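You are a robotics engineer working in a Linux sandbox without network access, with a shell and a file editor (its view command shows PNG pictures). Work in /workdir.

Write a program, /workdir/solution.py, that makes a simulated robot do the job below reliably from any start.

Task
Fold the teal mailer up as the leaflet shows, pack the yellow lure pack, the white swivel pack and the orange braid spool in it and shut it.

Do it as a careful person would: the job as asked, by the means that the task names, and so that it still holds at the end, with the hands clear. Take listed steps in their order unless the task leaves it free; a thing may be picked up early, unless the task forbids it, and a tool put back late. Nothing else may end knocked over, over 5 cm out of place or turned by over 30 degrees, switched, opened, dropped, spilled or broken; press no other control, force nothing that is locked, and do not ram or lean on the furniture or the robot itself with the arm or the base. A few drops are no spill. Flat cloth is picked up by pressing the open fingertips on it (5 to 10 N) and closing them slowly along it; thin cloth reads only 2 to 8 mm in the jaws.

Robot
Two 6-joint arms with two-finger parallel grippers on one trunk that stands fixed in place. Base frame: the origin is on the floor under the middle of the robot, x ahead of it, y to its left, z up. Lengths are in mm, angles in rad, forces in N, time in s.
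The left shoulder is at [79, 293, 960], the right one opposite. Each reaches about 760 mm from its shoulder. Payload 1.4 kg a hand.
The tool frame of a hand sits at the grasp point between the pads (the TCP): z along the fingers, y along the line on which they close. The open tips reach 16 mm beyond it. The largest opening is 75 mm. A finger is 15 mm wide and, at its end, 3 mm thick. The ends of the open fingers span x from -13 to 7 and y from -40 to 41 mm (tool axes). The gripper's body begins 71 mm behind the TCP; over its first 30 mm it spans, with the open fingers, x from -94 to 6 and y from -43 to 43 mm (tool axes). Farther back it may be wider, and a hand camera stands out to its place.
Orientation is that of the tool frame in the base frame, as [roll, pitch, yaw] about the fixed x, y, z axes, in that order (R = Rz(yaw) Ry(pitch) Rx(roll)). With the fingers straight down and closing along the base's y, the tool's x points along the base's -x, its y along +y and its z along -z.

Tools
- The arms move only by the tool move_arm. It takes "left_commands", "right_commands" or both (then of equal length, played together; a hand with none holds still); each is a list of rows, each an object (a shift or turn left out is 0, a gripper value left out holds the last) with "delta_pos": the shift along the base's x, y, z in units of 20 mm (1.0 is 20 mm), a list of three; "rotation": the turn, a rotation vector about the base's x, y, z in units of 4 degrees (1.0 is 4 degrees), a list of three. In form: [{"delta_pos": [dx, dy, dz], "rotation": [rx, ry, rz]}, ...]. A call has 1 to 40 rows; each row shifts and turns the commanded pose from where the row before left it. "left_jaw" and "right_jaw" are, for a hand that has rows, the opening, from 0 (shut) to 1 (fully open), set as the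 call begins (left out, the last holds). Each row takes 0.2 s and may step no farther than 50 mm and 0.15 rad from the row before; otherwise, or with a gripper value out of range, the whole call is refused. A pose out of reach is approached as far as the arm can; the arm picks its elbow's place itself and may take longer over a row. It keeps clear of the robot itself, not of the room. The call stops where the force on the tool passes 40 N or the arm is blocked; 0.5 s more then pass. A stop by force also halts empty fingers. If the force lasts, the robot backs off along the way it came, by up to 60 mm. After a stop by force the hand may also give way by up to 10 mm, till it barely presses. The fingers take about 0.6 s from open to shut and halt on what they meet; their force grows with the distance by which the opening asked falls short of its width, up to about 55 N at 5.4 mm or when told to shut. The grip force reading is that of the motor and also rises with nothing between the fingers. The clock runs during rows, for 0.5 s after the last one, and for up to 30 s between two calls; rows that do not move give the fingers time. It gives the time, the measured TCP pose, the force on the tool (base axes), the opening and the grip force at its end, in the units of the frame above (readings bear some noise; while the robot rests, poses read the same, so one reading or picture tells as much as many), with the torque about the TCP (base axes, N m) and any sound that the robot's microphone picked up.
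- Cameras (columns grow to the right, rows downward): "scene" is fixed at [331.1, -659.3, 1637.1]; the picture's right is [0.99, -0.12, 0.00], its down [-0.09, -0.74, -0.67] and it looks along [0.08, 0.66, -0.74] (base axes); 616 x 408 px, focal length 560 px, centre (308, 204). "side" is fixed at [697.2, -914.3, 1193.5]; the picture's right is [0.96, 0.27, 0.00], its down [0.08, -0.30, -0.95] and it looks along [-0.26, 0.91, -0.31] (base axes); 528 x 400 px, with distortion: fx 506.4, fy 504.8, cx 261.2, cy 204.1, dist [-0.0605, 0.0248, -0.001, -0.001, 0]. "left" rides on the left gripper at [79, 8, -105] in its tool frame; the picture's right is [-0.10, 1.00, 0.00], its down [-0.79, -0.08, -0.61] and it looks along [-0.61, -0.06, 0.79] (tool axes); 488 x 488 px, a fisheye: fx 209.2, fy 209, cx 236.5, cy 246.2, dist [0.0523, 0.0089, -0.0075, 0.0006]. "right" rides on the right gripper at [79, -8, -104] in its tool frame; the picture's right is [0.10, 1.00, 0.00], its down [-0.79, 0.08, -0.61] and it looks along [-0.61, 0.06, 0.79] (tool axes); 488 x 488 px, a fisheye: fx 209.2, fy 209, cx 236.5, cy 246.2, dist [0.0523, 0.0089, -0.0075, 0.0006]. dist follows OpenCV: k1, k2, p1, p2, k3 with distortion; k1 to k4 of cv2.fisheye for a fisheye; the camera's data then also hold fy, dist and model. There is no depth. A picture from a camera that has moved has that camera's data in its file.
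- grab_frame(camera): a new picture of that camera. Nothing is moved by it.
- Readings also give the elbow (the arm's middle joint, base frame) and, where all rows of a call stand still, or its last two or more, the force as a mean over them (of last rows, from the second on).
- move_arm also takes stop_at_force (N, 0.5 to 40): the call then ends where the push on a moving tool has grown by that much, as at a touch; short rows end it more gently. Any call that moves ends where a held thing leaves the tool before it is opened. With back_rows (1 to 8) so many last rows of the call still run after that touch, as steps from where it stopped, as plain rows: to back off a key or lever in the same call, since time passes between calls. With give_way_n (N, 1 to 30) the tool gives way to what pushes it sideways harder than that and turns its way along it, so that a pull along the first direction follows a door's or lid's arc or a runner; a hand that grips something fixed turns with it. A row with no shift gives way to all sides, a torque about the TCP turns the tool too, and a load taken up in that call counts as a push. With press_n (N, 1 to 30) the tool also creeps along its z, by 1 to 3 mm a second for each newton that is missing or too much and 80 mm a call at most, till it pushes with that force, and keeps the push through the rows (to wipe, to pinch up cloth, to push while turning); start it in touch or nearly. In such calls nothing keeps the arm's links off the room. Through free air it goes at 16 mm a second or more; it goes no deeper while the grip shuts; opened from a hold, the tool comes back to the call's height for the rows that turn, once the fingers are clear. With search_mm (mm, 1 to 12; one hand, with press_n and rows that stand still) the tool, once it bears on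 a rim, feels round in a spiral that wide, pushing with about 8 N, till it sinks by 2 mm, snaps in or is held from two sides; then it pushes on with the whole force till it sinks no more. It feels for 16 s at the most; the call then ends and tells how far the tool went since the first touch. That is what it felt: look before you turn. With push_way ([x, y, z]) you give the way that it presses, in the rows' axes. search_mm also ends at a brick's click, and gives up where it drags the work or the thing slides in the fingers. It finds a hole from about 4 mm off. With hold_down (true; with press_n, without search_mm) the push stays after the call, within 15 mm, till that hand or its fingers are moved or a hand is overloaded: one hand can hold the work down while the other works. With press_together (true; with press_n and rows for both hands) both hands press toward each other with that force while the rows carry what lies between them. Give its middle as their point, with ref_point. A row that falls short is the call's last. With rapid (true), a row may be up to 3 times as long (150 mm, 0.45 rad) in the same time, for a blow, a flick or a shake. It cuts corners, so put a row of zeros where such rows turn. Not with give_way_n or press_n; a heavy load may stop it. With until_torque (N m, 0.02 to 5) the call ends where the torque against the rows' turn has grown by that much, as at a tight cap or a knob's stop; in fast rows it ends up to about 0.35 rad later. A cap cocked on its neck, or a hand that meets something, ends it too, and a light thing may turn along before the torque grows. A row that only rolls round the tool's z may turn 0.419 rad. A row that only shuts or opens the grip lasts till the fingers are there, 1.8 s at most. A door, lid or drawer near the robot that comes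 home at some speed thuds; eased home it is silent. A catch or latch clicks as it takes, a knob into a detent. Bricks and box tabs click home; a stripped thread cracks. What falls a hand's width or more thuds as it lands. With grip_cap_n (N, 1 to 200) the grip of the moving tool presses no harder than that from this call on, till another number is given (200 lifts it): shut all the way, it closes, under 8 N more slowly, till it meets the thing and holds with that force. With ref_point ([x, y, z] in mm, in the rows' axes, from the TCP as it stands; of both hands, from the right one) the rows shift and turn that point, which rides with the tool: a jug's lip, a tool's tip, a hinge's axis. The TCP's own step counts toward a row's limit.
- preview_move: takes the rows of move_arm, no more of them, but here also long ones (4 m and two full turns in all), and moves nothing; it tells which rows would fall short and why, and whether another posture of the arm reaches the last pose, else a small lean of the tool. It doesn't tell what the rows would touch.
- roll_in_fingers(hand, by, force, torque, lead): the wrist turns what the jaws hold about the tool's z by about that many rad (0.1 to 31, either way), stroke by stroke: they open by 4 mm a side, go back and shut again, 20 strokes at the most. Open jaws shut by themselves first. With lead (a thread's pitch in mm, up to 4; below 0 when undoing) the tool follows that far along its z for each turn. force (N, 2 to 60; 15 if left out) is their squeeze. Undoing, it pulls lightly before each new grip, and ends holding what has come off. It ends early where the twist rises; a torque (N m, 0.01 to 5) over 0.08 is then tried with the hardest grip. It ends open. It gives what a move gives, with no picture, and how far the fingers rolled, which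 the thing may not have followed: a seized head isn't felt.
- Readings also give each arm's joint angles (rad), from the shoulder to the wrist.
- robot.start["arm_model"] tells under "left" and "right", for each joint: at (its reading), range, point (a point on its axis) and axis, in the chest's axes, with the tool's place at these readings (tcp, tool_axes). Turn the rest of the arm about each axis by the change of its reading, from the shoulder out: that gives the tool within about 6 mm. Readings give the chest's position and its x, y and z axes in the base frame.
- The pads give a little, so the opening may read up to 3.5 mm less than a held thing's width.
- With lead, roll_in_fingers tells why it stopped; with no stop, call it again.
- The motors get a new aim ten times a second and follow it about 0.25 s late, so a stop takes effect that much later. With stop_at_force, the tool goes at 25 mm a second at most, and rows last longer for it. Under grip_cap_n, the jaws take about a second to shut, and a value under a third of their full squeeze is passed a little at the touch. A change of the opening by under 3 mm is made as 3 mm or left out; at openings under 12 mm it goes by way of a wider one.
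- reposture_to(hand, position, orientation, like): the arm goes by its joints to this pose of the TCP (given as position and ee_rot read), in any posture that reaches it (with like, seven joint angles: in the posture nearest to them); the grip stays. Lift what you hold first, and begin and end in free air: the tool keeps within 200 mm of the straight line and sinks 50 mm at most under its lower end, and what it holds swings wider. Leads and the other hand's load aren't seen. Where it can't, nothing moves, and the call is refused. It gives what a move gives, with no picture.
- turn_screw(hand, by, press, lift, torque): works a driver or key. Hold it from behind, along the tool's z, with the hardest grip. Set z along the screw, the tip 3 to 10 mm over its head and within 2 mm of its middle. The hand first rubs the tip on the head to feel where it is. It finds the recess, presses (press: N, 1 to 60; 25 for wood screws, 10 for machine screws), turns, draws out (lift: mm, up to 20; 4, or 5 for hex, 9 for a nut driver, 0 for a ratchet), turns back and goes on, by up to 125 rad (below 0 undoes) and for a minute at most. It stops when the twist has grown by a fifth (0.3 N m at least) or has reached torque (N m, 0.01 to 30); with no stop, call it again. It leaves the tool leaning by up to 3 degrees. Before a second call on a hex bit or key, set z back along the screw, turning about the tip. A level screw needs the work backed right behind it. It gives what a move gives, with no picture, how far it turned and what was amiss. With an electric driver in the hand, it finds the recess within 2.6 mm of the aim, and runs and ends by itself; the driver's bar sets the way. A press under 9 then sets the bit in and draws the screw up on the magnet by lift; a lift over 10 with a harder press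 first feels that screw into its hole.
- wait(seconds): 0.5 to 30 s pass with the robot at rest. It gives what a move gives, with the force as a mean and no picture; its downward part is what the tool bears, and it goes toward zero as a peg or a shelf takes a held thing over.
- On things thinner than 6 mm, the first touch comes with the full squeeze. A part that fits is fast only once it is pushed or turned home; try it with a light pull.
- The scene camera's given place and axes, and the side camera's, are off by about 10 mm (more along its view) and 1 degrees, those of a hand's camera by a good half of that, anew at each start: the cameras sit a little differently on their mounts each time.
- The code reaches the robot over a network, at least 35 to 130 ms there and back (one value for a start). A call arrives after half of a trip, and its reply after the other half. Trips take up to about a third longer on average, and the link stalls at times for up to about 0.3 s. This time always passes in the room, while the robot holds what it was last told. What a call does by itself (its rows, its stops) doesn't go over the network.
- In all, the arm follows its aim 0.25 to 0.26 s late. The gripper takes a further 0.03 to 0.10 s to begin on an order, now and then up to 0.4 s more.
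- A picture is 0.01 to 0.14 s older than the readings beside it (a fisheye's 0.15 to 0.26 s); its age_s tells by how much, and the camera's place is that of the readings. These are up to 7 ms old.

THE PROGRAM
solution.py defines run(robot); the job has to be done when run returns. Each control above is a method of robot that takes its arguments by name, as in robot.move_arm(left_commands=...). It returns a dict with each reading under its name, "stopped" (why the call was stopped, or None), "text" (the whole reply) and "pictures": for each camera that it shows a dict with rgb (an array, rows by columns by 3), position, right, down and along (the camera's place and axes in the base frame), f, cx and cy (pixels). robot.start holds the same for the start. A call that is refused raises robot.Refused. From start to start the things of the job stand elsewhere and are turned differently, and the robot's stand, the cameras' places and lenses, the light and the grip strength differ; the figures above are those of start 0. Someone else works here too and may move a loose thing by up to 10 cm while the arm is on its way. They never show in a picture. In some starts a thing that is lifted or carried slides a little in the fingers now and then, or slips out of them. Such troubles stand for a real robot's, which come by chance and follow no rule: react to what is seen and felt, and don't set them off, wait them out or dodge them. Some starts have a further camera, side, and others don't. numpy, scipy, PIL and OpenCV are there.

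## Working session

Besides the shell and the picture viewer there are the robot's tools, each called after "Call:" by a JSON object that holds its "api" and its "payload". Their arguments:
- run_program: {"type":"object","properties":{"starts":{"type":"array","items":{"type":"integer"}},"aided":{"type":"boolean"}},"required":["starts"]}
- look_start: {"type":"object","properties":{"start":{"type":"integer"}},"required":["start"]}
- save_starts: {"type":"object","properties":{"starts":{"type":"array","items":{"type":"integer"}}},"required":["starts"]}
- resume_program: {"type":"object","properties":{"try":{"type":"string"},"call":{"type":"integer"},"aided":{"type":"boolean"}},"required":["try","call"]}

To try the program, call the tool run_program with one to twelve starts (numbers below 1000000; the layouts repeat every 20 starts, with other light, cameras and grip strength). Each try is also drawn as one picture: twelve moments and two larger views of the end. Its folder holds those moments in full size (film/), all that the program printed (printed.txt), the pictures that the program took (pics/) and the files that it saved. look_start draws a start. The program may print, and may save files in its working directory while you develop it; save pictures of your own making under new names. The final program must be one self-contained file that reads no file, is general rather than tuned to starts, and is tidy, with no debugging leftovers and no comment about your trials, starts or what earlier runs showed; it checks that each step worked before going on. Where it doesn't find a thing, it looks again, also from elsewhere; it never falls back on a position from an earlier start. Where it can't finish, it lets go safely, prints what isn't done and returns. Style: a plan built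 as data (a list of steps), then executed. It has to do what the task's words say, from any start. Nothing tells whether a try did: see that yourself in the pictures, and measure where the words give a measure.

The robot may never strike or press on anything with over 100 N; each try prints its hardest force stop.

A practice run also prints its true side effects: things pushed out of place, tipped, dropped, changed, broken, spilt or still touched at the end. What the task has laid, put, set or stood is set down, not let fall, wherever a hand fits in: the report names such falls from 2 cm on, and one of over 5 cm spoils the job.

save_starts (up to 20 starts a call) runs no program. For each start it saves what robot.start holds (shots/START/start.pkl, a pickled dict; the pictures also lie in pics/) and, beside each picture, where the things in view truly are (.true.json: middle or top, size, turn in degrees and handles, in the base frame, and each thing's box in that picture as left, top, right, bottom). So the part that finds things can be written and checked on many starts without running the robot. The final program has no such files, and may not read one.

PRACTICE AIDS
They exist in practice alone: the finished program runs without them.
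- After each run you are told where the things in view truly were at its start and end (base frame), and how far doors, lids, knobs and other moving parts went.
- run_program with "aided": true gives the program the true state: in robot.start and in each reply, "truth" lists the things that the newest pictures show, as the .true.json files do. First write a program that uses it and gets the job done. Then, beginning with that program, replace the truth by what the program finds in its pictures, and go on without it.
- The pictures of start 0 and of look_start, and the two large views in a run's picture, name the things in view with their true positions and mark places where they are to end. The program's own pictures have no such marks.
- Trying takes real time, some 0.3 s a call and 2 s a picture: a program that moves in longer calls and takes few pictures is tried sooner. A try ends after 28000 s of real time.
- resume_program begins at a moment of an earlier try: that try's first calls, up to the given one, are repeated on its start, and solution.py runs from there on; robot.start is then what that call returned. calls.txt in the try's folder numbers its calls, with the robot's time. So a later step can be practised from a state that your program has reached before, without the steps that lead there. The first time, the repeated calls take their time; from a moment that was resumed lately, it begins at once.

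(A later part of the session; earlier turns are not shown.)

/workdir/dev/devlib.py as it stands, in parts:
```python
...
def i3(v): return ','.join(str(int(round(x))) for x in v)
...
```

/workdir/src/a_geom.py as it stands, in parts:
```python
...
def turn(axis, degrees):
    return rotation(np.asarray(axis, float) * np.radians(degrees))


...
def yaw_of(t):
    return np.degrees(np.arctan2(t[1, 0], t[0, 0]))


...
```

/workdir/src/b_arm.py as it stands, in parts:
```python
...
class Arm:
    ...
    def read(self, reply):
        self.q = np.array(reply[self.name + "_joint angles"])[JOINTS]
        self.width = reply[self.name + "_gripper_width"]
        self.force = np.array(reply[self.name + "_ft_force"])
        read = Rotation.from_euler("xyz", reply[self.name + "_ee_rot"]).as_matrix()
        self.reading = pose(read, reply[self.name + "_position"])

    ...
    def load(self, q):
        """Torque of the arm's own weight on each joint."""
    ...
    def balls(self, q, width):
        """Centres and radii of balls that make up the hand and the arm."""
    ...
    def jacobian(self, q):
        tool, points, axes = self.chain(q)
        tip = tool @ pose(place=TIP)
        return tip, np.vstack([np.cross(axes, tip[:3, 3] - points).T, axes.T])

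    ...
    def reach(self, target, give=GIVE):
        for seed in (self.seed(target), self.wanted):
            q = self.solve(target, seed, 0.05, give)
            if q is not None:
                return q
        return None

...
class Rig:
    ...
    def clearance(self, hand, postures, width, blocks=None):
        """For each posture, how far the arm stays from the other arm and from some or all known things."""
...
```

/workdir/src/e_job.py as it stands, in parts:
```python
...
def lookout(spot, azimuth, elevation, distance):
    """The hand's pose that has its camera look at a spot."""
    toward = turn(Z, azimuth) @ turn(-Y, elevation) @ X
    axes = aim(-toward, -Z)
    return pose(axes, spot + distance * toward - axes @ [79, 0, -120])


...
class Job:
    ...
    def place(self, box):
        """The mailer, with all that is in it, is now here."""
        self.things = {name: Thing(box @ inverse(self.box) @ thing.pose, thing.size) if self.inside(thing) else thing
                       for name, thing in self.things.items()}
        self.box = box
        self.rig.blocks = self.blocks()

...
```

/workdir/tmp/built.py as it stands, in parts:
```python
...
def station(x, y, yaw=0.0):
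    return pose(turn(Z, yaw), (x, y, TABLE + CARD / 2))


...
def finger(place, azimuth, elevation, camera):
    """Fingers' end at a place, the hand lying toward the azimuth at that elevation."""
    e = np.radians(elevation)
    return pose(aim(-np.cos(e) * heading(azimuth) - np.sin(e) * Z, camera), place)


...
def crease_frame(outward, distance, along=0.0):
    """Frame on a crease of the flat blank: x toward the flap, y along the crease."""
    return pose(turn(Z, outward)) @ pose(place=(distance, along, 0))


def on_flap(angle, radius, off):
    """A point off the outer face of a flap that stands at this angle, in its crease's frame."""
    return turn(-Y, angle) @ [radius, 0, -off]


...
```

Call:
{"api": "resume_program", "payload": {"try": "072_start103", "call": 450}}

```text
start 103: the program ran to its end; ended at 719 s after 2 calls; force stops 0; side effects: order is still touched; order front is still touched; picture: runs/078_start103/film.png
truly, at the start (base frame, mm): teal mailer middle [395.0, 191.0, 741.0], turned -107.0 degrees; yellow lure pack middle [460.0, -189.0, 762.0], turned -89.0 degrees; teal mailer inside top [399.0, 189.0, 743.0], turned -107.0 degrees; white swivel pack middle [320.0, -201.0, 761.0], turned -89.0 degrees; orange braid spool middle [391.0, -170.0, 761.0], turned -89.0 degrees; teal mailer right front ear middle [284.0, 106.0, 741.0], turned to -0.0 degrees (shut 90.0, open 0.0); teal mailer right outer wall middle [360.0, 73.0, 741.0], turned to -0.0 degrees (shut 90.0, open 0.0); teal mailer front wall middle [316.0, 215.0, 741.0], turned to 0.0 degrees (shut 90.0, open 0.0); teal mailer right wall top middle [350.0, 42.0, 741.0], turned to 0.0 degrees (shut 90.0, open 0.0); teal mailer right inner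 wall middle [341.0, 12.0, 741.0], turned to 0.0 degrees (shut 90.0, open 0.0); order board middle [392.0, -190.0, 746.0], turned -89.0 degrees; teal mailer right back ear middle [440.0, 58.0, 741.0], turned to 0.0 degrees (shut 90.0, open 0.0); teal mailer back wall middle [475.0, 166.0, 741.0], turned to -0.0 degrees (shut 90.0, open 0.0); teal mailer left front ear middle [351.0, 323.0, 741.0], turned to -0.0 degrees (shut 90.0, open 0.0); teal mailer left outer wall middle [431.0, 308.0, 741.0], turned to -0.0 degrees (shut 90.0, open 0.0); teal mailer right lid wing middle [523.0, 44.0, 741.0], turned to 0.0 degrees (shut 90.0, open 0.0)
truly, at the end (base frame, mm): teal mailer middle [377.0, 114.0, 741.0], turned 17.0 degrees; yellow lure pack middle [456.0, -193.0, 762.0], turned -88.0 degrees; teal mailer inside top [376.0, 118.0, 743.0], turned 17.0 degrees; white swivel pack middle [320.0, -201.0, 761.0], turned -89.0 degrees; orange braid spool middle [391.0, -170.0, 761.0], turned -89.0 degrees; teal mailer front wall middle [389.0, 74.0, 768.0], turned to 114.7 degrees (shut 90.0, open 0.0); teal mailer back wall middle [360.0, 169.0, 770.0], turned to 83.3 degrees (shut 90.0, open 0.0); teal mailer left back ear middle [251.0, 149.0, 768.0], turned to -29.7 degrees (shut 90.0, open 0.0); teal mailer left front ear middle [280.0, 41.0, 767.0], turned to -0.0 degrees (shut 90.0, open 0.0); teal mailer left outer wall middle [259.0, 79.0, 742.0], turned to 0.1 degrees (shut 90.0, open 0.0); teal mailer lid middle [356.0, 185.0, 850.0], turned to -7.9 degrees (shut 90.0, open 0.0); teal mailer left lid wing middle [257.0, 156.0, 850.0], turned to 0.4 degrees (shut 90.0, open 0.0); teal mailer left wall top middle [228.0, 70.0, 742.0], turned to -0.1 degrees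 (shut 90.0, open 0.0); teal mailer right front ear middle [498.0, 106.0, 767.0], turned to 0.4 degrees (shut 90.0, open 0.0); teal mailer right back ear middle [463.0, 211.0, 768.0], turned to -28.3 degrees (shut 90.0, open 0.0); teal mailer right outer wall middle [494.0, 149.0, 742.0], turned to 0.2 degrees (shut 90.0, open 0.0)
truly, parts that move: teal mailer right front ear turns from 90 (shut) to 0 (open) degrees: -0 at the start, -0 to 0.6 on the way, 0.4 at the end; teal mailer right outer wall turns from 90 (shut) to 0 (open) degrees: -0 at the start, -0 to 0.9 on the way, 0.2 at the end; teal mailer front wall turns from 90 (shut) to 0 (open) degrees: 0 at the start, 0 to 114.7 on the way, 114.7 at the end; teal mailer right wall top turns from 90 (shut) to 0 (open) degrees: 0 at the start, 0 to 0 on the way, 0 at the end; teal mailer right inner wall turns from 90 (shut) to 0 (open) degrees: 0 at the start, 0 to 0.8 on the way, 0.8 at the end; teal mailer right back ear turns from 90 (shut) to 0 (open) degrees: 0 at the start, -35.6 to 0 on the way, -28.3 at the end; teal mailer back wall turns from 90 (shut) to 0 (open) degrees: -0 at the start, -0 to 91.8 on the way, 83.3 at the end; teal mailer left front ear turns from 90 (shut) to 0 (open) degrees: -0 at the start, -0 to -0 on the way, -0 at the end
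t: 718.6
left_position: [339.7, 126.3, 756.6]
left_ee_rot: [3.089, -0.019, -2.791]
left_ft_force: [2.0, 0.6, 25.1]
left_torque: [-0.09, -0.04, 0.0]
left_gripper_width: 13.9
left_grasp_force: 0.1
left_joint angles: [0.468, 0.674, 0.0, 1.88, 0.639, 1.592, 0.819]
left_elbow: [225.1, 217.1, 1166.1]
left hand out of reach, approached as far as the arm can: row 1 (row 1: the arm would meet the other arm; short by 37.0 mm and 0.122 rad)
right_position: [369.7, 65.0, 795.8]
right_ee_rot: [2.285, 0.004, -2.915]
right_ft_force: [-1.8, -4.6, 0.5]
right_torque: [0.01, -0.02, 0.06]
right_gripper_width: 0.0
right_grasp_force: 39.3
right_joint angles: [0.586, 0.899, 0.0, 1.555, 0.302, 0.785, 0.518]
right_elbow: [249.0, -174.9, 1124.1]
left joints allow a turn about the tool's z of: [0.0, -1.222]
chest position: [-0.1, -0.1, 960.0]
chest axes: [[1.0, 0.0, 0.0002], [0.0, 1.0, 0.0002], [-0.0002, -0.0002, 1.0]]
{'left_position': [339.7, 126.3, 756.6], 'left_ee_rot': [3.089, -0.019, -2.791], 'left_ft_force': [2.0, 0.6, 25.1], 'left_gripper_width': 13.9, 'left_joint angles': [0.468, 0.674, 0.0, 1.88, 0.639, 1.592, 0.819], 'right_position': [369.7, 65.0, 795.8], 'right_ee_rot': [2.285, 0.004, -2.915], 'right_ft_force': [-1.8, -4.6, 0.5], 'right_gripper_width': 0.0, 'right_joint angles': [0.586, 0.899, 0.0, 1.555, 0.302, 0.785, 0.518], 'chest position': [-0.1, -0.1, 960.0]}
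left every row is in reach
right right hand would fall short: row 2, 3, 4 (row 2: the arm would meet the other arm; short by 10.0 mm and 0.0 rad; no clear posture reaches the last pose from here; it does with the tool turned by [0.262, 0.07, 0.0] rad about the base axes)
```

```bash
cd /workdir && cat > solution.py <<'E'
import numpy as np
def run(robot):
    def mv(h,d,n,**k):
        r=robot.move_arm(**{h+'_commands':[{'delta_pos':(np.array(d)/20/n).tolist()}]*n},**k)
        print(h,d,r[h+'_position'],r[h+'_ee_rot'],[l for l in r['text'].split('\n') if 'reach' in l or 'stop' in l or 'command' in l]); return r
    print(robot.start['left_position'],robot.start['right_position'])
    mv('left',[0,0,60],3); mv('right',[0,0,60],3)
    mv('left',[0,-600,0],20); mv('left',[0,0,0],2); mv('left',[0,50,0],2); mv('left',[0,50,0],2);  mv('left',[0,500,0],20)
    r=mv('left',[0,0,0],2)
    r=robot.reposture_to(hand='left',position=[350,200,1000],orientation=[-3.14,0,3.14]); print(r['left_position'],r['t'],r['text'][-300:])
    mv('left',[0,0,0],2)
    r=robot.reposture_to(hand='left',position=[350,200,1000],orientation=[-3.14,0,3.14]); print(r['left_position'],r['t'])
    mv('left',[-300,0,-100],20); mv('left',[50,0,0],2); mv('left',[50,0,0],2)
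E
```

```text
(no output)
```

Call:
{"api": "resume_program", "payload": {"try": "072_start103", "call": 0}}

```text
refused: call: 1 to 468 in that try
```

Call:
{"api": "resume_program", "payload": {"try": "072_start103", "call": 1}}

```text
start 103: the program ran to its end; ended at 23 s after 14 calls; force stops 0; side effects: none; picture: runs/079_start103/film.png
truly, at the start (base frame, mm): teal mailer middle [395.0, 191.0, 741.0], turned -107.0 degrees; yellow lure pack middle [460.0, -189.0, 762.0], turned -89.0 degrees; teal mailer inside top [399.0, 189.0, 743.0], turned -107.0 degrees; white swivel pack middle [320.0, -201.0, 761.0], turned -89.0 degrees; orange braid spool middle [391.0, -170.0, 761.0], turned -89.0 degrees; teal mailer right front ear middle [284.0, 106.0, 741.0], turned to -0.0 degrees (shut 90.0, open 0.0); teal mailer right outer wall middle [360.0, 73.0, 741.0], turned to -0.0 degrees (shut 90.0, open 0.0); teal mailer front wall middle [316.0, 215.0, 741.0], turned to 0.0 degrees (shut 90.0, open 0.0); teal mailer right wall top middle [350.0, 42.0, 741.0], turned to 0.0 degrees (shut 90.0, open 0.0); teal mailer right inner wall middle [341.0, 12.0, 741.0], turned to 0.0 degrees (shut 90.0, open 0.0); order board middle [392.0, -190.0, 746.0], turned -89.0 degrees; teal mailer right back ear middle [440.0, 58.0, 741.0], turned to 0.0 degrees (shut 90.0, open 0.0); teal mailer back wall middle [475.0, 166.0, 741.0], turned to -0.0 degrees (shut 90.0, open 0.0); teal mailer left front ear middle [351.0, 323.0, 741.0], turned to -0.0 degrees (shut 90.0, open 0.0); teal mailer left outer wall middle [431.0, 308.0, 741.0], turned to -0.0 degrees (shut 90.0, open 0.0); teal mailer right lid wing middle [523.0, 44.0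, 741.0], turned to 0.0 degrees (shut 90.0, open 0.0)
truly, at the end (base frame, mm): teal mailer middle [395.0, 191.0, 741.0], turned -107.0 degrees; yellow lure pack middle [460.0, -189.0, 762.0], turned -89.0 degrees; teal mailer inside top [399.0, 189.0, 743.0], turned -107.0 degrees; white swivel pack middle [320.0, -201.0, 761.0], turned -89.0 degrees; orange braid spool middle [391.0, -170.0, 761.0], turned -89.0 degrees; teal mailer front wall middle [316.0, 215.0, 741.0], turned to 0.0 degrees (shut 90.0, open 0.0); teal mailer right front ear middle [284.0, 106.0, 741.0], turned to -0.0 degrees (shut 90.0, open 0.0); teal mailer left front ear middle [351.0, 323.0, 741.0], turned to -0.0 degrees (shut 90.0, open 0.0); teal mailer right outer wall middle [360.0, 73.0, 741.0], turned to -0.0 degrees (shut 90.0, open 0.0); teal mailer right wall top middle [350.0, 42.0, 741.0], turned to 0.0 degrees (shut 90.0, open 0.0); teal mailer right inner wall middle [341.0, 12.0, 741.0], turned to 0.0 degrees (shut 90.0, open 0.0); teal mailer left outer wall middle [431.0, 308.0, 741.0], turned to -0.0 degrees (shut 90.0, open 0.0); order board middle [392.0, -190.0, 746.0], turned -89.0 degrees; teal mailer back wall middle [475.0, 166.0, 741.0], turned to -0.0 degrees (shut 90.0, open 0.0); teal mailer left wall top middle [441.0, 339.0, 741.0], turned to 0.0 degrees (shut 90.0, open 0.0); teal mailer right back ear middle [440.0, 58.0, 741.0], turned to 0.0 degrees (shut 90.0, open 0.0)
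truly, parts that move: teal mailer right front ear turns from 90 (shut) to 0 (open) degrees: -0 at the start, -0 to -0 on the way, -0 at the end; teal mailer right outer wall turns from 90 (shut) to 0 (open) degrees: -0 at the start, -0 to -0 on the way, -0 at the end; teal mailer front wall turns from 90 (shut) to 0 (open) degrees: 0 at the start, 0 to 0 on the way, 0 at the end; teal mailer right wall top turns from 90 (shut) to 0 (open) degrees: 0 at the start, 0 to 0 on the way, 0 at the end; teal mailer right inner wall turns from 90 (shut) to 0 (open) degrees: 0 at the start, 0 to 0 on the way, 0 at the end; teal mailer right back ear turns from 90 (shut) to 0 (open) degrees: 0 at the start, 0 to 0 on the way, 0 at the end; teal mailer back wall turns from 90 (shut) to 0 (open) degrees: -0 at the start, -0 to -0 on the way, -0 at the end; teal mailer left front ear turns from 90 (shut) to 0 (open) degrees: -0 at the start, -0 to -0 on the way, -0 at the end
[307.4, 130.1, 952.5] [290.1, -329.9, 947.3]
left [0, 0, 60] [309.7, 129.5, 1009.9] [-3.136, 0.021, 3.13] []
right [0, 0, 60] [293.6, -331.0, 999.5] [-3.142, 0.019, 3.14] []
left [0, -600, 0] [306.3, 53.5, 1012.3] [-3.131, 0.019, 3.112] ['left hand out of reach, approached as far as the arm can: row 3 (row 3: joint 4 at its end (1 is at the shoulder); short by 11.0 mm and 0.0 rad)']
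left [0, 0, 0] [305.7, 53.6, 1012.3] [-3.133, 0.016, 3.124] []
left [0, 50, 0] [306.2, 100.9, 1008.9] [3.133, -0.003, -3.135] []
left [0, 50, 0] [305.1, 150.0, 1009.6] [3.134, -0.002, -3.135] []
left [0, 500, 0] [305.6, 557.4, 1010.1] [3.129, 0.016, 3.141] ['left hand out of reach, approached as far as the arm can: row 17 (row 17: joint 4 at its end (1 is at the shoulder); short by 17.0 mm and 0.0 rad)']
left [0, 0, 0] [305.6, 557.4, 1010.2] [3.131, 0.018, 3.138] []
[351.9, 199.0, 996.8] 15.1  -1.3]
right_torque: [-0.03, 0.01, -0.02]
right_gripper_width: 75.0
right_grasp_force: 0.1
right_joint angles: [-0.113, 0.01, 0.0, 1.73, 1.398, 1.567, -0.112]
right_elbow: [83.0, -303.1, 1223.7]
chest position: [0.1, -0.0, 960.0]
chest axes: [[1.0, -0.0001, 0.0], [0.0001, 1.0, 0.0], [0.0, 0.0, 1.0]]
left [0, 0, 0] [350.9, 197.8, 996.3] [-3.138, -0.014, 3.126] []
[350.8, 197.9, 996.3] 16.9
left [-300, 0, -100] [120.4, 198.9, 926.2] [-3.134, -0.007, 3.129] ["left hand out of reach, approached as far as the arm can: row 16 (row 16: the arm would meet the robot's body; short by 11.0 mm and 0.0 rad)"]
left [50, 0, 0] [164.2, 201.0, 921.8] [-3.141, -0.016, -3.122] []
left [50, 0, 0] [214.5, 198.9, 921.7] [-3.138, -0.009, -3.129] []
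```

```bash
cd /workdir && cat tmp/r2.py | head -30; cat > tmp/c1.py <<'E'
import sys; sys.path.insert(0,'/workdir/dev')
from devlib import *
arms=pickle.load(open('runs/073_start103/arms.pkl','rb'))
def aimq(arm,q,push):
    torque=arm.jacobian(q)[1][:3].T@push/1e3
    return q+torque/STIFFNESS+SAG*torque
def test(B,lp=(20,25),el=86,f=22,az=180,rv=-25):
    L,R=arms['left'],arms['right']
    ql=L.reach(B@finger((*lp,1.5),az,el,Y)); al=aimq(L,ql,-f*Z); out=[]
    crease=B@crease_frame(180,FRONT,rv)
    for a,r,e,F in ((90,48,35,4),(115,46,38,5),(143,44,42,10)):
        q=R.reach(crease@finger(on_flap(a,r,3.5),-5,e,-Y)); ar=aimq(R,q,F*crease[:3,:3]@turn(-Y,a)@Z)
        o=[]
        for x,y in ((ql,q),(al,ar)):
            c1,r1=L.balls(x,0); c2,r2=R.balls(y,0); d=cdist(c1,c2)-r1[:,None]-r2; i,j=np.unravel_index(d.argmin(),d.shape); o.append(f'{d.min():.0f}({i},{j})')
        out.append('/'.join(o))
    print(i3(B[:2,3]),round(yaw_of(B)),out,'left defl',i3(B[:3,:3].T@gap(L.tip(ql),L.tip(al))[:3]),i3(np.degrees(B[:3,:3].T@gap(L.tip(ql),L.tip(al))[3:])))
for B in (RAISING,station(377,115,107),station(371,162,102),station(361,159,105),station(400,28,111),station(378,190,105)): test(B)
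print(len(arms['left'].balls(arms['left'].q,0)[1]))
E
python tmp/c1.py
```

```text
import sys; sys.path.insert(0,'/workdir/dev')
from devlib import *
job,n,truth,i=pickle.load(open('/workdir/runs/069_start23/ck_232.pkl','rb'))
rig=job.rig; job.place(RAISING)
rig.arms['right'].q=rig.arms['right'].reach(PARK['right'])
for spot in ((240,0,0),(-85,0,0)):
  for el,d in ((25,220),(30,260),(35,220)):
    out=[]
    for az in range(-180,180,20):
        q=rig.arms['left'].reach(job.box@lookout(spot,az,el,d))
        out.append(f"{az}:"+('-' if q is None else f"{rig.clearance('left',[q],75)[0]:.0f}"))
    print(spot,el,d,' '.join(out))
378,162 105 ['42(61,0)/20(61,0)', '29(61,10)/6(61,0)', '17(61,28)/21(61,26)'] left defl 17,6,-35 0,-4,0
377,115 107 ['43(61,0)/25(61,0)', '30(61,20)/8(61,0)', '18(61,28)/9(73,54)'] left defl 22,4,-39 -1,-5,0
371,162 102 ['42(61,0)/20(61,0)', '29(61,10)/6(61,0)', '17(61,28)/22(61,26)'] left defl 15,6,-34 0,-3,0
361,159 105 ['42(61,0)/20(61,0)', '29(61,10)/8(61,0)', '17(61,28)/22(73,54)'] left defl 16,4,-32 -1,-4,0
400,28 111 ['44(73,54)/19(73,22)', '25(73,54)/3(73,32)', '18(73,54)/-11(73,54)'] left defl 34,3,-56 -1,-7,0
378,190 105 ['42(61,0)/18(61,0)', '29(61,10)/6(61,0)', '17(61,28)/21(61,26)'] left defl 14,7,-33 0,-3,0
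86
```

```bash
cd /workdir && sed -n 222,275p runs/072_start105/calls.txt | awk '{printf "%s:%s:%s ",$1,$2,substr($4,1,1)}'; cat > tmp/r3.py <<'E'
import sys; sys.path.insert(0,'/workdir/dev')
from devlib import *
import glob
job,n,truth,i=pickle.load(open(sorted(glob.glob('/workdir/runs/073_start105/ck_*.pkl'))[2],'rb'))
rig=job.rig
rig.arms['right'].q=rig.arms['right'].reach(PARK['right'])
print(rig.arms['left'].limits.round(2).tolist())
for B in (RAISING,station(361,159,105)):
  job.place(B)
  for spot in ((240,0,0),):
    for el,d in ((32,220),(40,250),(45,300)):
      for az in (-120,-90,-60,-30,0,30,60,90,120,150,180):
        q=rig.arms['left'].reach(job.box@lookout(spot,az,el,d))
        if q is not None: print(el,d,az,f"{rig.clearance('left',[q],75)[0]:.0f}",q.round(2).tolist(),i3(rig.arms['left'].tip(q)[:3,3]))
E
python tmp/r3.py
```

```text
222:316.9:m 223:317.7:m 224:318.4:m 225:319.4:m 226:327.6:m 227:328.9:m 228:329.6:m 229:330.4:m 230:331.3:m 231:332.9:m 232:333.9:m 233:335.4:m 234:345.9:w 235:347.9:m 236:348.7:m 237:350.8:m 238:351.5:m 239:355.6:m 240:356.9:w 241:356.9:g 242:362.8:m 243:366.4:m 244:367.6:w 245:367.7:g 246:369.3:m 247:370.1:m 248:371.5:m 249:372.7:w 250:372.8:g 251:374.3:m 252:375.7:m 253:376.7:m 254:377.8:m 255:381.3:m 256:382.5:m 257:383.6:m 258:388.4:m 259:392.4:m 260:393.7:w 261:393.8:g 262:397.2:m 263:398.5:w 264:398.5:g 265:400.7:m 266:401.9:m 267:402.6:m 268:403.6:m 269:409.4:m 270:410.2:m 271:411.5:m 272:413.1:m 273:414.4:w 274:414.4:g 275:416.3:m [[-2.58, 3.02], [-1.54, 2.06], [0.03, 3.05], [-1.54, 1.54], [0.03, 3.11], [-2.06, 2.06]]
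32 220 30 48 [-1.01, 0.22, 2.25, 1.09, 0.59, -1.98] 286,424,861
32 220 60 20 [-0.99, -0.37, 2.8, 0.33, 0.62, -1.02] 274,405,861
32 220 90 -27 [-0.47, -0.89, 3.0, 0.2, 1.38, -0.14] 274,383,862
32 220 120 -9 [0.24, -0.58, 2.93, 0.16, 2.37, 0.71] 286,363,861
32 220 150 70 [0.35, 0.08, 2.41, 0.88, 2.57, 1.73] 305,352,861
40 250 30 63 [-0.95, 0.07, 2.21, 1.13, 0.71, -1.83] 281,428,886
40 250 60 23 [-0.91, -0.46, 2.65, 0.59, 0.78, -1.0] 269,406,886
40 250 90 -13 [-0.44, -0.93, 2.88, 0.4, 1.42, -0.13] 269,381,886
40 250 120 -7 [0.16, -0.63, 2.76, 0.48, 2.23, 0.72] 281,359,886
40 250 150 78 [0.29, -0.06, 2.35, 0.97, 2.44, 1.61] 303,347,886
40 250 180 126 [0.17, 0.27, 1.96, 1.34, 2.28, 2.01] 329,347,886
45 300 30 82 [-0.99, 0.01, 2.07, 1.33, 0.8, -1.86] 265,444,925
45 300 60 58 [-0.96, -0.51, 2.47, 0.93, 0.83, -1.1] 247,412,925
45 300 90 39 [-0.46, -0.97, 2.67, 0.73, 1.42, -0.15] 247,375,925
45 300 120 39 [0.21, -0.68, 2.56, 0.83, 2.2, 0.82] 265,343,925
45 300 150 92 [0.33, -0.12, 2.2, 1.22, 2.35, 1.66] 297,325,925
45 300 180 140 [0.2, 0.22, 1.82, 1.49, 2.19, 2.01] 334,325,925
32 220 30 33 [-1.05, 0.17, 2.29, 1.12, 0.62, -2.01] 269,421,861
32 220 60 17 [-1.07, -0.41, 2.8, 0.47, 0.59, -1.16] 257,402,861
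32 220 90 -27 [-0.53, -1.02, 3.0, 0.36, 1.33, -0.18] 257,380,862
32 220 120 -26 [0.29, -0.69, 2.96, 0.3, 2.41, 0.77] 269,360,861
32 220 150 54 [0.39, 0.04, 2.45, 0.94, 2.56, 1.81] 288,349,861
40 250 30 50 [-1.01, 0.05, 2.24, 1.18, 0.72, -1.91] 264,425,886
40 250 60 20 [-0.98, -0.51, 2.67, 0.69, 0.75, -1.1] 252,403,886
40 250 90 -13 [-0.49, -1.06, 2.89, 0.52, 1.38, -0.16] 252,378,886
40 250 120 -13 [0.2, -0.72, 2.78, 0.58, 2.25, 0.76] 264,356,886
40 250 150 61 [0.33, -0.11, 2.39, 1.02, 2.43, 1.67] 286,344,886
45 300 30 68 [-1.04, -0.02, 2.11, 1.38, 0.81, -1.93] 248,441,925
45 300 60 56 [-1.04, -0.55, 2.48, 1.02, 0.81, -1.2] 230,409,925
45 300 90 39 [-0.51, -1.06, 2.68, 0.82, 1.38, -0.19] 230,372,925
45 300 120 39 [0.26, -0.75, 2.58, 0.92, 2.22, 0.88] 248,340,925
45 300 150 78 [0.37, -0.17, 2.24, 1.26, 2.34, 1.72] 280,322,925
```

```bash
cd /workdir && cat > solution.py <<'E'
def run(robot):
    print(robot.start['text'][:700])
E
```

```text
(no output)
```

Call:
{"api": "resume_program", "payload": {"try": "072_start105", "call": 235}}

```text
start 105: the program ran to its end; ended at 348 s after 0 calls; force stops 0; side effects: order lid is still touched; picture: runs/080_start105/film.png
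truly, at the start (base frame, mm): teal mailer middle [382.0, 134.0, 741.0], turned -77.0 degrees; yellow lure pack middle [496.0, -172.0, 762.0], turned -82.0 degrees; teal mailer inside top [386.0, 135.0, 743.0], turned -77.0 degrees; white swivel pack middle [359.0, -201.0, 761.0], turned -82.0 degrees; orange braid spool middle [426.0, -161.0, 761.0], turned -82.0 degrees; teal mailer front wall middle [301.0, 116.0, 741.0], turned to 0.0 degrees (shut 90.0, open 0.0); order board middle [429.0, -181.0, 746.0], turned -82.0 degrees; teal mailer right front ear middle [327.0, 5.0, 741.0], turned to -0.0 degrees (shut 90.0, open 0.0); teal mailer left front ear middle [277.0, 227.0, 741.0], turned to -0.0 degrees (shut 90.0, open 0.0); teal mailer right outer wall middle [409.0, 14.0, 741.0], turned to -0.0 degrees (shut 90.0, open 0.0); teal mailer right inner wall middle [423.0, -48.0, 741.0], turned to 0.0 degrees (shut 90.0, open 0.0); teal mailer left outer wall middle [355.0, 253.0, 741.0], turned to -0.0 degrees (shut 90.0, open 0.0); teal mailer back wall middle [463.0, 152.0, 741.0], turned to -0.0 degrees (shut 90.0, open 0.0); teal mailer right wall top middle [416.0, -17.0, 741.0], turned to 0.0 degrees (shut 90.0, open 0.0); teal mailer left wall top middle [348.0, 285.0, 741.0], turned to 0.0 degrees (shut 90.0, open 0.0); teal mailer right back ear middle [486.0, 41.0, 741.0], turned to 0.0 degrees (shut 90.0, open 0.0)
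truly, at the end (base frame, mm): teal mailer middle [362.0, 150.0, 741.0], turned 14.0 degrees; yellow lure pack middle [496.0, -172.0, 762.0], turned -82.0 degrees; teal mailer inside top [361.0, 154.0, 743.0], turned 14.0 degrees; white swivel pack middle [359.0, -201.0, 761.0], turned -82.0 degrees; orange braid spool middle [426.0, -161.0, 761.0], turned -82.0 degrees; teal mailer tuck flap middle [303.0, 385.0, 745.0], turned to 7.6 degrees (shut 90.0, open 0.0); teal mailer lid middle [322.0, 310.0, 741.0], turned to -0.0 degrees (shut 90.0, open 0.0); teal mailer right lid wing middle [422.0, 336.0, 742.0], turned to 0.3 degrees (shut 90.0, open 0.0); teal mailer left lid wing middle [222.0, 285.0, 742.0], turned to 1.0 degrees (shut 90.0, open 0.0); teal mailer back wall middle [342.0, 231.0, 741.0], turned to -0.0 degrees (shut 90.0, open 0.0); teal mailer right back ear middle [453.0, 257.0, 742.0], turned to 0.2 degrees (shut 90.0, open 0.0); teal mailer left back ear middle [232.0, 202.0, 742.0], turned to 0.3 degrees (shut 90.0, open 0.0); teal mailer right outer wall middle [481.0, 180.0, 742.0], turned to 0.0 degrees (shut 90.0, open 0.0); teal mailer left outer wall middle [243.0, 121.0, 742.0], turned to 0.0 degrees (shut 90.0, open 0.0); teal mailer right wall top middle [512.0, 188.0, 742.0], turned to -0.0 degrees (shut 90.0, open 0.0); teal mailer left wall top middle [212.0, 113.0, 742.0], turned to -0.0 degrees (shut 90.0, open 0.0)
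truly, parts that move: teal mailer front wall turns from 90 (shut) to 0 (open) degrees: 0 at the start, 0 to 35.5 on the way, 16.3 at the end; teal mailer right front ear turns from 90 (shut) to 0 (open) degrees: -0 at the start, -0 to -0 on the way, 0 at the end; teal mailer left front ear turns from 90 (shut) to 0 (open) degrees: -0 at the start, -0 to -0 on the way, 0 at the end; teal mailer right outer wall turns from 90 (shut) to 0 (open) degrees: -0 at the start, -0 to 0.1 on the way, 0 at the end; teal mailer right inner wall turns from 90 (shut) to 0 (open) degrees: 0 at the start, 0 to 0 on the way, 0 at the end; teal mailer left outer wall turns from 90 (shut) to 0 (open) degrees: -0 at the start, -0.2 to 0.4 on the way, 0 at the end; teal mailer back wall turns from 90 (shut) to 0 (open) degrees: -0 at the start, -0.1 to -0 on the way, -0 at the end; teal mailer right wall top turns from 90 (shut) to 0 (open) degrees: 0 at the start, 0 to 0 on the way, -0 at the end
t: 347.9
left_position: [308.4, 364.4, 772.4]
left_ee_rot: [2.799, -0.082, -2.897]
left_ft_force: [-1.5, 3.3, 6.6]
left_mean force: [-0.48, 2.97, 6.46]
left_torque: [-0.13, -0.03, 0.01]
left_gripper_width: 74.5
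left_grasp_force: 0.1
left_joint angles: [-0.075, 0.552, 0.0, 2.091, 0.639, 1.894, 0.178]
left_elbow: [218.1, 311.9, 1184.8]
left hand out of reach, approached as far as the arm can: row 1 (row 1: the arm can't take that pose from this posture; short by 0.0 mm and 0.07 rad)
right_position: [265.0, -332.4, 945.1]
right_ee_rot: [3.124, -0.101, -3.047]
right_ft_force: [0.8, 0.1, -0.9]
right_mean force: [0.26, -0.07, -0.12]
right_torque: [-0.03, -0.04, 0.01]
right_gripper_width: 75.0
righ
```

```bash
cd /workdir && cat > solution.py <<'E'
import numpy as np
def run(robot):
    def show(tag,r): print(tag,r['t'],r['left_position'],r['left_ee_rot'],r['left_ft_force'],r['left_gripper_width'],[l for l in r['text'].split('\n') if 'reach' in l or 'stop' in l or 'command' in l or 'Note' in l])
    def mv(d,n,**k):
        r=robot.move_arm(left_commands=[{'delta_pos':(np.array(d)/20/n).tolist()}]*n,**k); show(f'{d} {k}',r); return r
    show('start',robot.start)
    mv([0,0,0],2); mv([0,0,0],2,grip_cap_n=200,left_jaw=.92); mv([0,0,0],2,left_jaw=1)
    for i in range(5): mv([0,0,10],2)
E
```

```text
(no output)
```

Call:
{"api": "resume_program", "payload": {"try": "072_start105", "call": 234}}

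```text
start 105: the program ran to its end; ended at 355 s after 8 calls; force stops 0; side effects: none; picture: runs/081_start105/film.png
truly, at the start (base frame, mm): teal mailer middle [382.0, 134.0, 741.0], turned -77.0 degrees; yellow lure pack middle [496.0, -172.0, 762.0], turned -82.0 degrees; teal mailer inside top [386.0, 135.0, 743.0], turned -77.0 degrees; white swivel pack middle [359.0, -201.0, 761.0], turned -82.0 degrees; orange braid spool middle [426.0, -161.0, 761.0], turned -82.0 degrees; teal mailer front wall middle [301.0, 116.0, 741.0], turned to 0.0 degrees (shut 90.0, open 0.0); order board middle [429.0, -181.0, 746.0], turned -82.0 degrees; teal mailer right front ear middle [327.0, 5.0, 741.0], turned to -0.0 degrees (shut 90.0, open 0.0); teal mailer left front ear middle [277.0, 227.0, 741.0], turned to -0.0 degrees (shut 90.0, open 0.0); teal mailer right outer wall middle [409.0, 14.0, 741.0], turned to -0.0 degrees (shut 90.0, open 0.0); teal mailer right inner wall middle [423.0, -48.0, 741.0], turned to 0.0 degrees (shut 90.0, open 0.0); teal mailer left outer wall middle [355.0, 253.0, 741.0], turned to -0.0 degrees (shut 90.0, open 0.0); teal mailer back wall middle [463.0, 152.0, 741.0], turned to -0.0 degrees (shut 90.0, open 0.0); teal mailer right wall top middle [416.0, -17.0, 741.0], turned to 0.0 degrees (shut 90.0, open 0.0); teal mailer left wall top middle [348.0, 285.0, 741.0], turned to 0.0 degrees (shut 90.0, open 0.0); teal mailer right back ear middle [486.0, 41.0, 741.0], turned to 0.0 degrees (shut 90.0, open 0.0)
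truly, at the end (base frame, mm): teal mailer middle [364.0, 145.0, 742.0], turned 14.0 degrees; yellow lure pack middle [496.0, -172.0, 762.0], turned -82.0 degrees; teal mailer inside top [363.0, 149.0, 743.0], turned 14.0 degrees; white swivel pack middle [359.0, -201.0, 761.0], turned -82.0 degrees; orange braid spool middle [426.0, -161.0, 761.0], turned -82.0 degrees; teal mailer tuck flap middle [306.0, 380.0, 745.0], turned to 7.6 degrees (shut 90.0, open 0.0); teal mailer lid middle [325.0, 304.0, 741.0], turned to 0.0 degrees (shut 90.0, open 0.0); teal mailer right lid wing middle [425.0, 330.0, 742.0], turned to 0.3 degrees (shut 90.0, open 0.0); teal mailer left lid wing middle [224.0, 280.0, 742.0], turned to 1.1 degrees (shut 90.0, open 0.0); teal mailer back wall middle [344.0, 225.0, 742.0], turned to -0.0 degrees (shut 90.0, open 0.0); teal mailer right back ear middle [455.0, 251.0, 742.0], turned to 0.2 degrees (shut 90.0, open 0.0); teal mailer left back ear middle [234.0, 197.0, 742.0], turned to 0.4 degrees (shut 90.0, open 0.0); teal mailer right outer wall middle [483.0, 174.0, 742.0], turned to 0.0 degrees (shut 90.0, open 0.0); teal mailer left outer wall middle [245.0, 116.0, 742.0], turned to -0.0 degrees (shut 90.0, open 0.0); teal mailer right wall top middle [514.0, 181.0, 742.0], turned to -0.0 degrees (shut 90.0, open 0.0); teal mailer left wall top middle [213.0, 108.0, 742.0], turned to 0.0 degrees (shut 90.0, open 0.0)
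truly, parts that move: teal mailer front wall turns from 90 (shut) to 0 (open) degrees: 0 at the start, 0 to 35.5 on the way, 16.3 at the end; teal mailer right front ear turns from 90 (shut) to 0 (open) degrees: -0 at the start, -0 to -0 on the way, 0 at the end; teal mailer left front ear turns from 90 (shut) to 0 (open) degrees: -0 at the start, -0 to -0 on the way, 0 at the end; teal mailer right outer wall turns from 90 (shut) to 0 (open) degrees: -0 at the start, -0 to 0.1 on the way, 0 at the end; teal mailer right inner wall turns from 90 (shut) to 0 (open) degrees: 0 at the start, 0 to 0 on the way, 0 at the end; teal mailer left outer wall turns from 90 (shut) to 0 (open) degrees: -0 at the start, -0.2 to 0.4 on the way, -0 at the end; teal mailer back wall turns from 90 (shut) to 0 (open) degrees: -0 at the start, -0.1 to -0 on the way, -0 at the end; teal mailer right wall top turns from 90 (shut) to 0 (open) degrees: 0 at the start, 0 to 0 on the way, -0 at the end
start 345.9 [313.6, 348.6, 759.6] [2.881, -0.068, -2.882] [-1.1, -2.8, 20.1] 0.0 []
[0, 0, 0] {} 346.9 [313.6, 348.6, 759.6] [2.879, -0.068, -2.882] [-0.1, -2.9, 20.3] 0.0 []
[0, 0, 0] {'grip_cap_n': 200, 'left_jaw': 0.92} 348.9 [308.8, 363.9, 771.4] [2.803, -0.082, -2.897] [-0.3, 3.2, 7.0] 69.1 ["left hand out of reach, approached as far as the arm can: row 1 (row 1: the arm can't take that pose from this posture; short by 0.0 mm and 0.07 rad)"]
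[0, 0, 0] {'left_jaw': 1} 350.0 [308.5, 365.4, 772.5] [2.796, -0.082, -2.899] [-0.2, 3.5, 8.0] 74.5 []
[0, 0, 10] {} 351.0 [310.1, 365.8, 772.9] [2.793, -0.113, -2.906] [-1.1, 2.3, 18.5] 74.1 []
[0, 0, 10] {} 351.9 [310.1, 365.8, 773.0] [2.794, -0.113, -2.906] [-0.2, 2.5, 14.0] 74.3 []
[0, 0, 10] {} 352.9 [310.1, 365.7, 773.1] [2.794, -0.113, -2.906] [-1.8, 2.7, 6.6] 74.3 []
[0, 0, 10] {} 353.9 [313.1, 356.2, 771.9] [2.85, -0.106, -2.895] [0.0, 1.5, 0.1] 75.0 []
[0, 0, 10] {} 354.8 [317.1, 353.6, 777.4] [2.871, -0.087, -2.89] [0.7, 0.2, -1.1] 75.0 []
```

```bash
cd /workdir && for d in 069_start19 069_start14 069_start18 069_start15; do echo $d; grep -E "drag|open|press_rim| rim |roll_side" runs/$d/log.txt | cut -c1-170; done
```

```text
069_start19
. 526 drag 3.6 r -10,-84,5 m -3,0,-5 w9 f -1,0,10 box 425,230 0 ri=99
. 528 open r -10,-88,5 m -3,-5,-4 w30 f 0,1,2 box 425,230 0 
. 533 see r press_rim:371   e -7,7,1 0,0,0 ro~89/90 rr~0/82 ri~-2/98 box 425,230 0 
. 543 rim r -8,-79,60 m -2,5,-5 w0 f 0,-2,19 box 425,230 0 rr=94 ri=86
. 548 see r roll_side:414   e -6,7,2 0,0,1 ro~89/90 ri~94/86 box 425,230 -1 
. 614 drag 8.0 l -12,96,5 m -5,1,-4 w10 f 0,-1,9 box 428,116 -2 lr=80 li=100
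. 616 open l -11,95,4 m -5,1,-4 w30 f -1,0,2 box 428,116 -2 
. 621 see l press_rim:371  UNSURE e -3,7,0 0,0,0 lo~90/90 lr~95/80 li~95/99 box 428,116 -2 
. 628 rim l -8,98,59 m -4,1,-4 w0 f -1,0,20 box 428,116 -2 
. 633 see l roll_side:414   e -5,5,0 0,0,0 lo~90/90 lr~94/80 li~94/99 box 428,117 -2 
069_start14
. 503 drag 1.6 r -13,-96,5 m -8,-1,-3 w9 f 0,1,6 box 423,248 2 rr=80
. 508 drag 11.4 r -8,-96,16 m -4,-1,8 w9 f 0,3,11 box 422,248 2 
. 510 open r -6,-93,17 m -1,2,8 w30 f 1,2,0 box 423,248 2 
. 515 see r press_rim:371   e -2,-7,0 0,0,-1 lbe~84/77 ro~94/90 rr~93/80 ri~93/99 box 423,248 2 
. 525 rim r -7,-94,59 m -3,1,-5 w0 f -1,0,21 box 423,247 2 rr=88 ri=92
. 530 see r roll_side:414   e 0,-5,-1 0,0,-1 lbe~86/77 ro~89/90 ri~94/91 box 423,247 2 ri=91
. 594 drag 5.8 l -10,83,5 m -10,0,-4 w9 f -2,-1,11 box 420,128 -1 lr=82 li=98
. 596 open l -7,84,5 m -7,1,-4 w30 f -1,0,2 box 420,128 -1 
. 601 see l press_rim:371  UNSURE e -1,-7,0 0,0,-1 lo~89/90 lr~94/82 li~94/97 box 420,128 -1 
. 611 rim l -5,81,60 m -5,-3,-4 w0 f -1,0,19 box 420,128 -1 lr=92 li=88
. 616 see l roll_side:414   e -2,-8,0 0,0,-1 lo~90/90 li~94/88 box 420,129 -1 b=89
069_start18
. 543 drag 55.4 r 1,-82,6 m -1,-1,-2 w8 f 2,2,5 box 420,234 0 b=86 rr=81 ri=100
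. 545 open r 3,-84,6 m 0,-3,-2 w30 f 2,5,0 box 420,234 0 b=88
. 550 see r press_rim:371  UNSURE e 3,10,2 0,0,1 lbe~83/76 ro~89/90 rr~92/80 ri~92/99 box 420,234 0 
. 560 rim r 1,-82,65 m -3,-3,-1 w0 f -3,-2,20 box 420,234 0 rr=88 ri=92
. 565 see r roll_side:414   e 4,9,-1 0,0,1 lbe~85/76 ro~89/90 ri~94/92 box 420,234 0 
. 628 drag 6.5 l -1,98,9 m -3,2,0 w9 f -1,1,10 box 412,112 -3 lr=80 li=100
. 630 open l 0,97,10 m -3,1,1 w30 f -1,0,0 box 412,112 -3 
. 635 see l press_rim:371   e 6,7,1 0,0,1 lo~89/90 lr~93/80 li~93/99 box 412,112 -3 
. 645 rim l 1,95,61 m -2,0,-3 w0 f 0,-1,20 box 412,113 -3 lr=93 li=88
. 650 see l roll_side:414   e 6,7,-1 0,0,1 lo~90/90 li~94/88 box 412,113 -3 b=89
069_start15
. 533 drag 50.8 r 0,-89,14 m 0,0,6 w8 f 2,4,10 box 421,238 0 ri=111
. 540 drag 0.2 r -4,-90,6 m -6,-1,-2 w10 f 0,2,6 box 421,238 -1 f=88 b=88 rr=82 ri=99
. 542 open r 0,-92,9 m -2,-3,1 w31 f -1,-2,0 box 421,238 -1 
. 547 see r press_rim:371   e 2,0,2 0,0,1 ro~90/90 rr~93/82 ri~93/98 box 421,238 -1 
. 557 rim r 1,-88,62 m -3,3,-4 w0 f -1,0,20 box 421,238 -1 rr=94 ri=86
. 562 see r roll_side:414   e 3,2,1 0,0,1 lbe~86/78 ro~89/90 ri~94/87 box 421,238 -1 
. 624 drag 4.9 l -3,89,7 m -5,1,-3 w9 f 1,0,8 box 416,124 -2 lr=81 li=99
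. 626 open l -1,88,8 m -4,0,-2 w30 f 1,0,1 box 416,124 -2 
. 631 see l press_rim:371  UNSURE e 5,-1,1 0,0,1 lo~89/90 lr~93/81 li~93/98 box 416,124 -2 
. 637 rim l 2,85,63 m 0,-2,-2 w0 f 1,-1,18 box 417,125 -2 lr=93 li=87
. 642 see l roll_side:414   e 4,-2,-1 0,0,1 lo~90/90 li~94/87 box 416,125 -2 
```

```bash
cd /workdir && python - <<'E'
import glob,re
for d in sorted(glob.glob('runs/06[2-9]_*')+glob.glob('runs/07[01]_*')):
    try: p=open(d+'/printed.txt').read(); L=open(d+'/log.txt').read().split('\n')
    except: continue
    out=[]
    for m in re.finditer(r'SOUND (\d+) (.*)',p):
        if 'click' not in m[2]: continue
        n=int(m[1]); nxt=[l.split()[2] for l in L if l.startswith('. ') and int(l.split()[1])>=n][:1]
        out.append(f'{n}:{nxt[0] if nxt else ""}')
    rims=[(l.split()[3],l.split()[4],[w for w in l.split() if re.match(r'[lr]r=',w)]) for l in L if ' rim ' in l]
    print(d[5:],out,rims)
E
```

```text
062_start3 ['480:rim', '535:14'] [('r', '-3,-80,64', ['rr=94']), ('l', '-7,92,59', ['lr=95'])]
062_start5 ['498:drag', '572:drag'] [('r', '7,-71,26', ['rr=87']), ('l', '19,91,62', ['lr=95'])]
064_start17 ['564:rim', '635:drag'] [('r', '-11,-82,61', ['rr=95']), ('l', '-9,93,61', ['lr=87']), ('l', '-8,94,60', ['lr=86'])]
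064_start5 ['538:rim', '603:drag'] [('r', '17,-85,66', ['rr=91']), ('l', '13,92,62', ['lr=94'])]
065_start5 [] []
066_start0 ['506:drag', '590:drag'] [('r', '-14,-84,62', ['rr=91']), ('l', '-13,88,59', ['lr=91'])]
066_start1 ['551:rim', '614:drag'] [('r', '-7,-89,59', ['rr=94']), ('l', '-3,87,60', ['lr=85'])]
066_start2 ['490:drag', '574:drag'] [('r', '-1,-93,61', ['rr=91']), ('l', '1,82,60', ['lr=95'])]
066_start4 ['498:shut', '599:rim'] [('r', '-4,-95,61', []), ('l', '-7,87,61', ['lr=87'])]
067_start10 ['531:rim', '610:rim'] [('r', '-3,-85,63', ['rr=93']), ('l', '-3,93,61', ['lr=88'])]
067_start11 ['507:rim', '579:drag'] [('r', '0,-91,62', ['rr=92']), ('l', '5,82,63', ['lr=94'])]
067_start13 ['524:drag'] [('r', '-14,-80,63', ['rr=86']), ('l', '-14,99,59', []), ('l', '-11,99,59', []), ('l', '-11,99,58', [])]
067_start6 ['516:drag', '598:drag'] [('r', '3,-90,63', ['rr=87']), ('l', '4,88,62', ['lr=92']), ('l', '4,89,61', [])]
067_start7 ['516:14', '599:14'] [('r', '-16,-85,60', ['rr=92']), ('l', '-14,88,60', ['lr=93'])]
067_start9 ['552:drag', '635:shut'] [('r', '-13,-85,60', ['rr=90']), ('l', '-10,93,61', ['lr=88'])]
068_start13 ['647:drag'] [('l', '-12,97,60', ['lr=89'])]
069_start14 ['507:shut', '592:drag'] [('r', '-7,-94,59', ['rr=88']), ('l', '-5,81,60', ['lr=92'])]
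069_start15 ['538:drag', '624:drag'] [('r', '1,-88,62', ['rr=94']), ('l', '2,85,63', ['lr=93'])]
069_start16 ['523:drag', '603:drag'] [('r', '-7,-82,62', ['rr=93']), ('l', '-9,97,60', ['lr=86'])]
069_start18 ['543:drag', '628:drag'] [('r', '1,-82,65', ['rr=88']), ('l', '1,95,61', ['lr=93'])]
069_start19 ['525:shut', '614:drag'] [('r', '-8,-79,60', ['rr=94']), ('l', '-8,98,59', [])]
069_start23 [] []
071_start23 [] []
```

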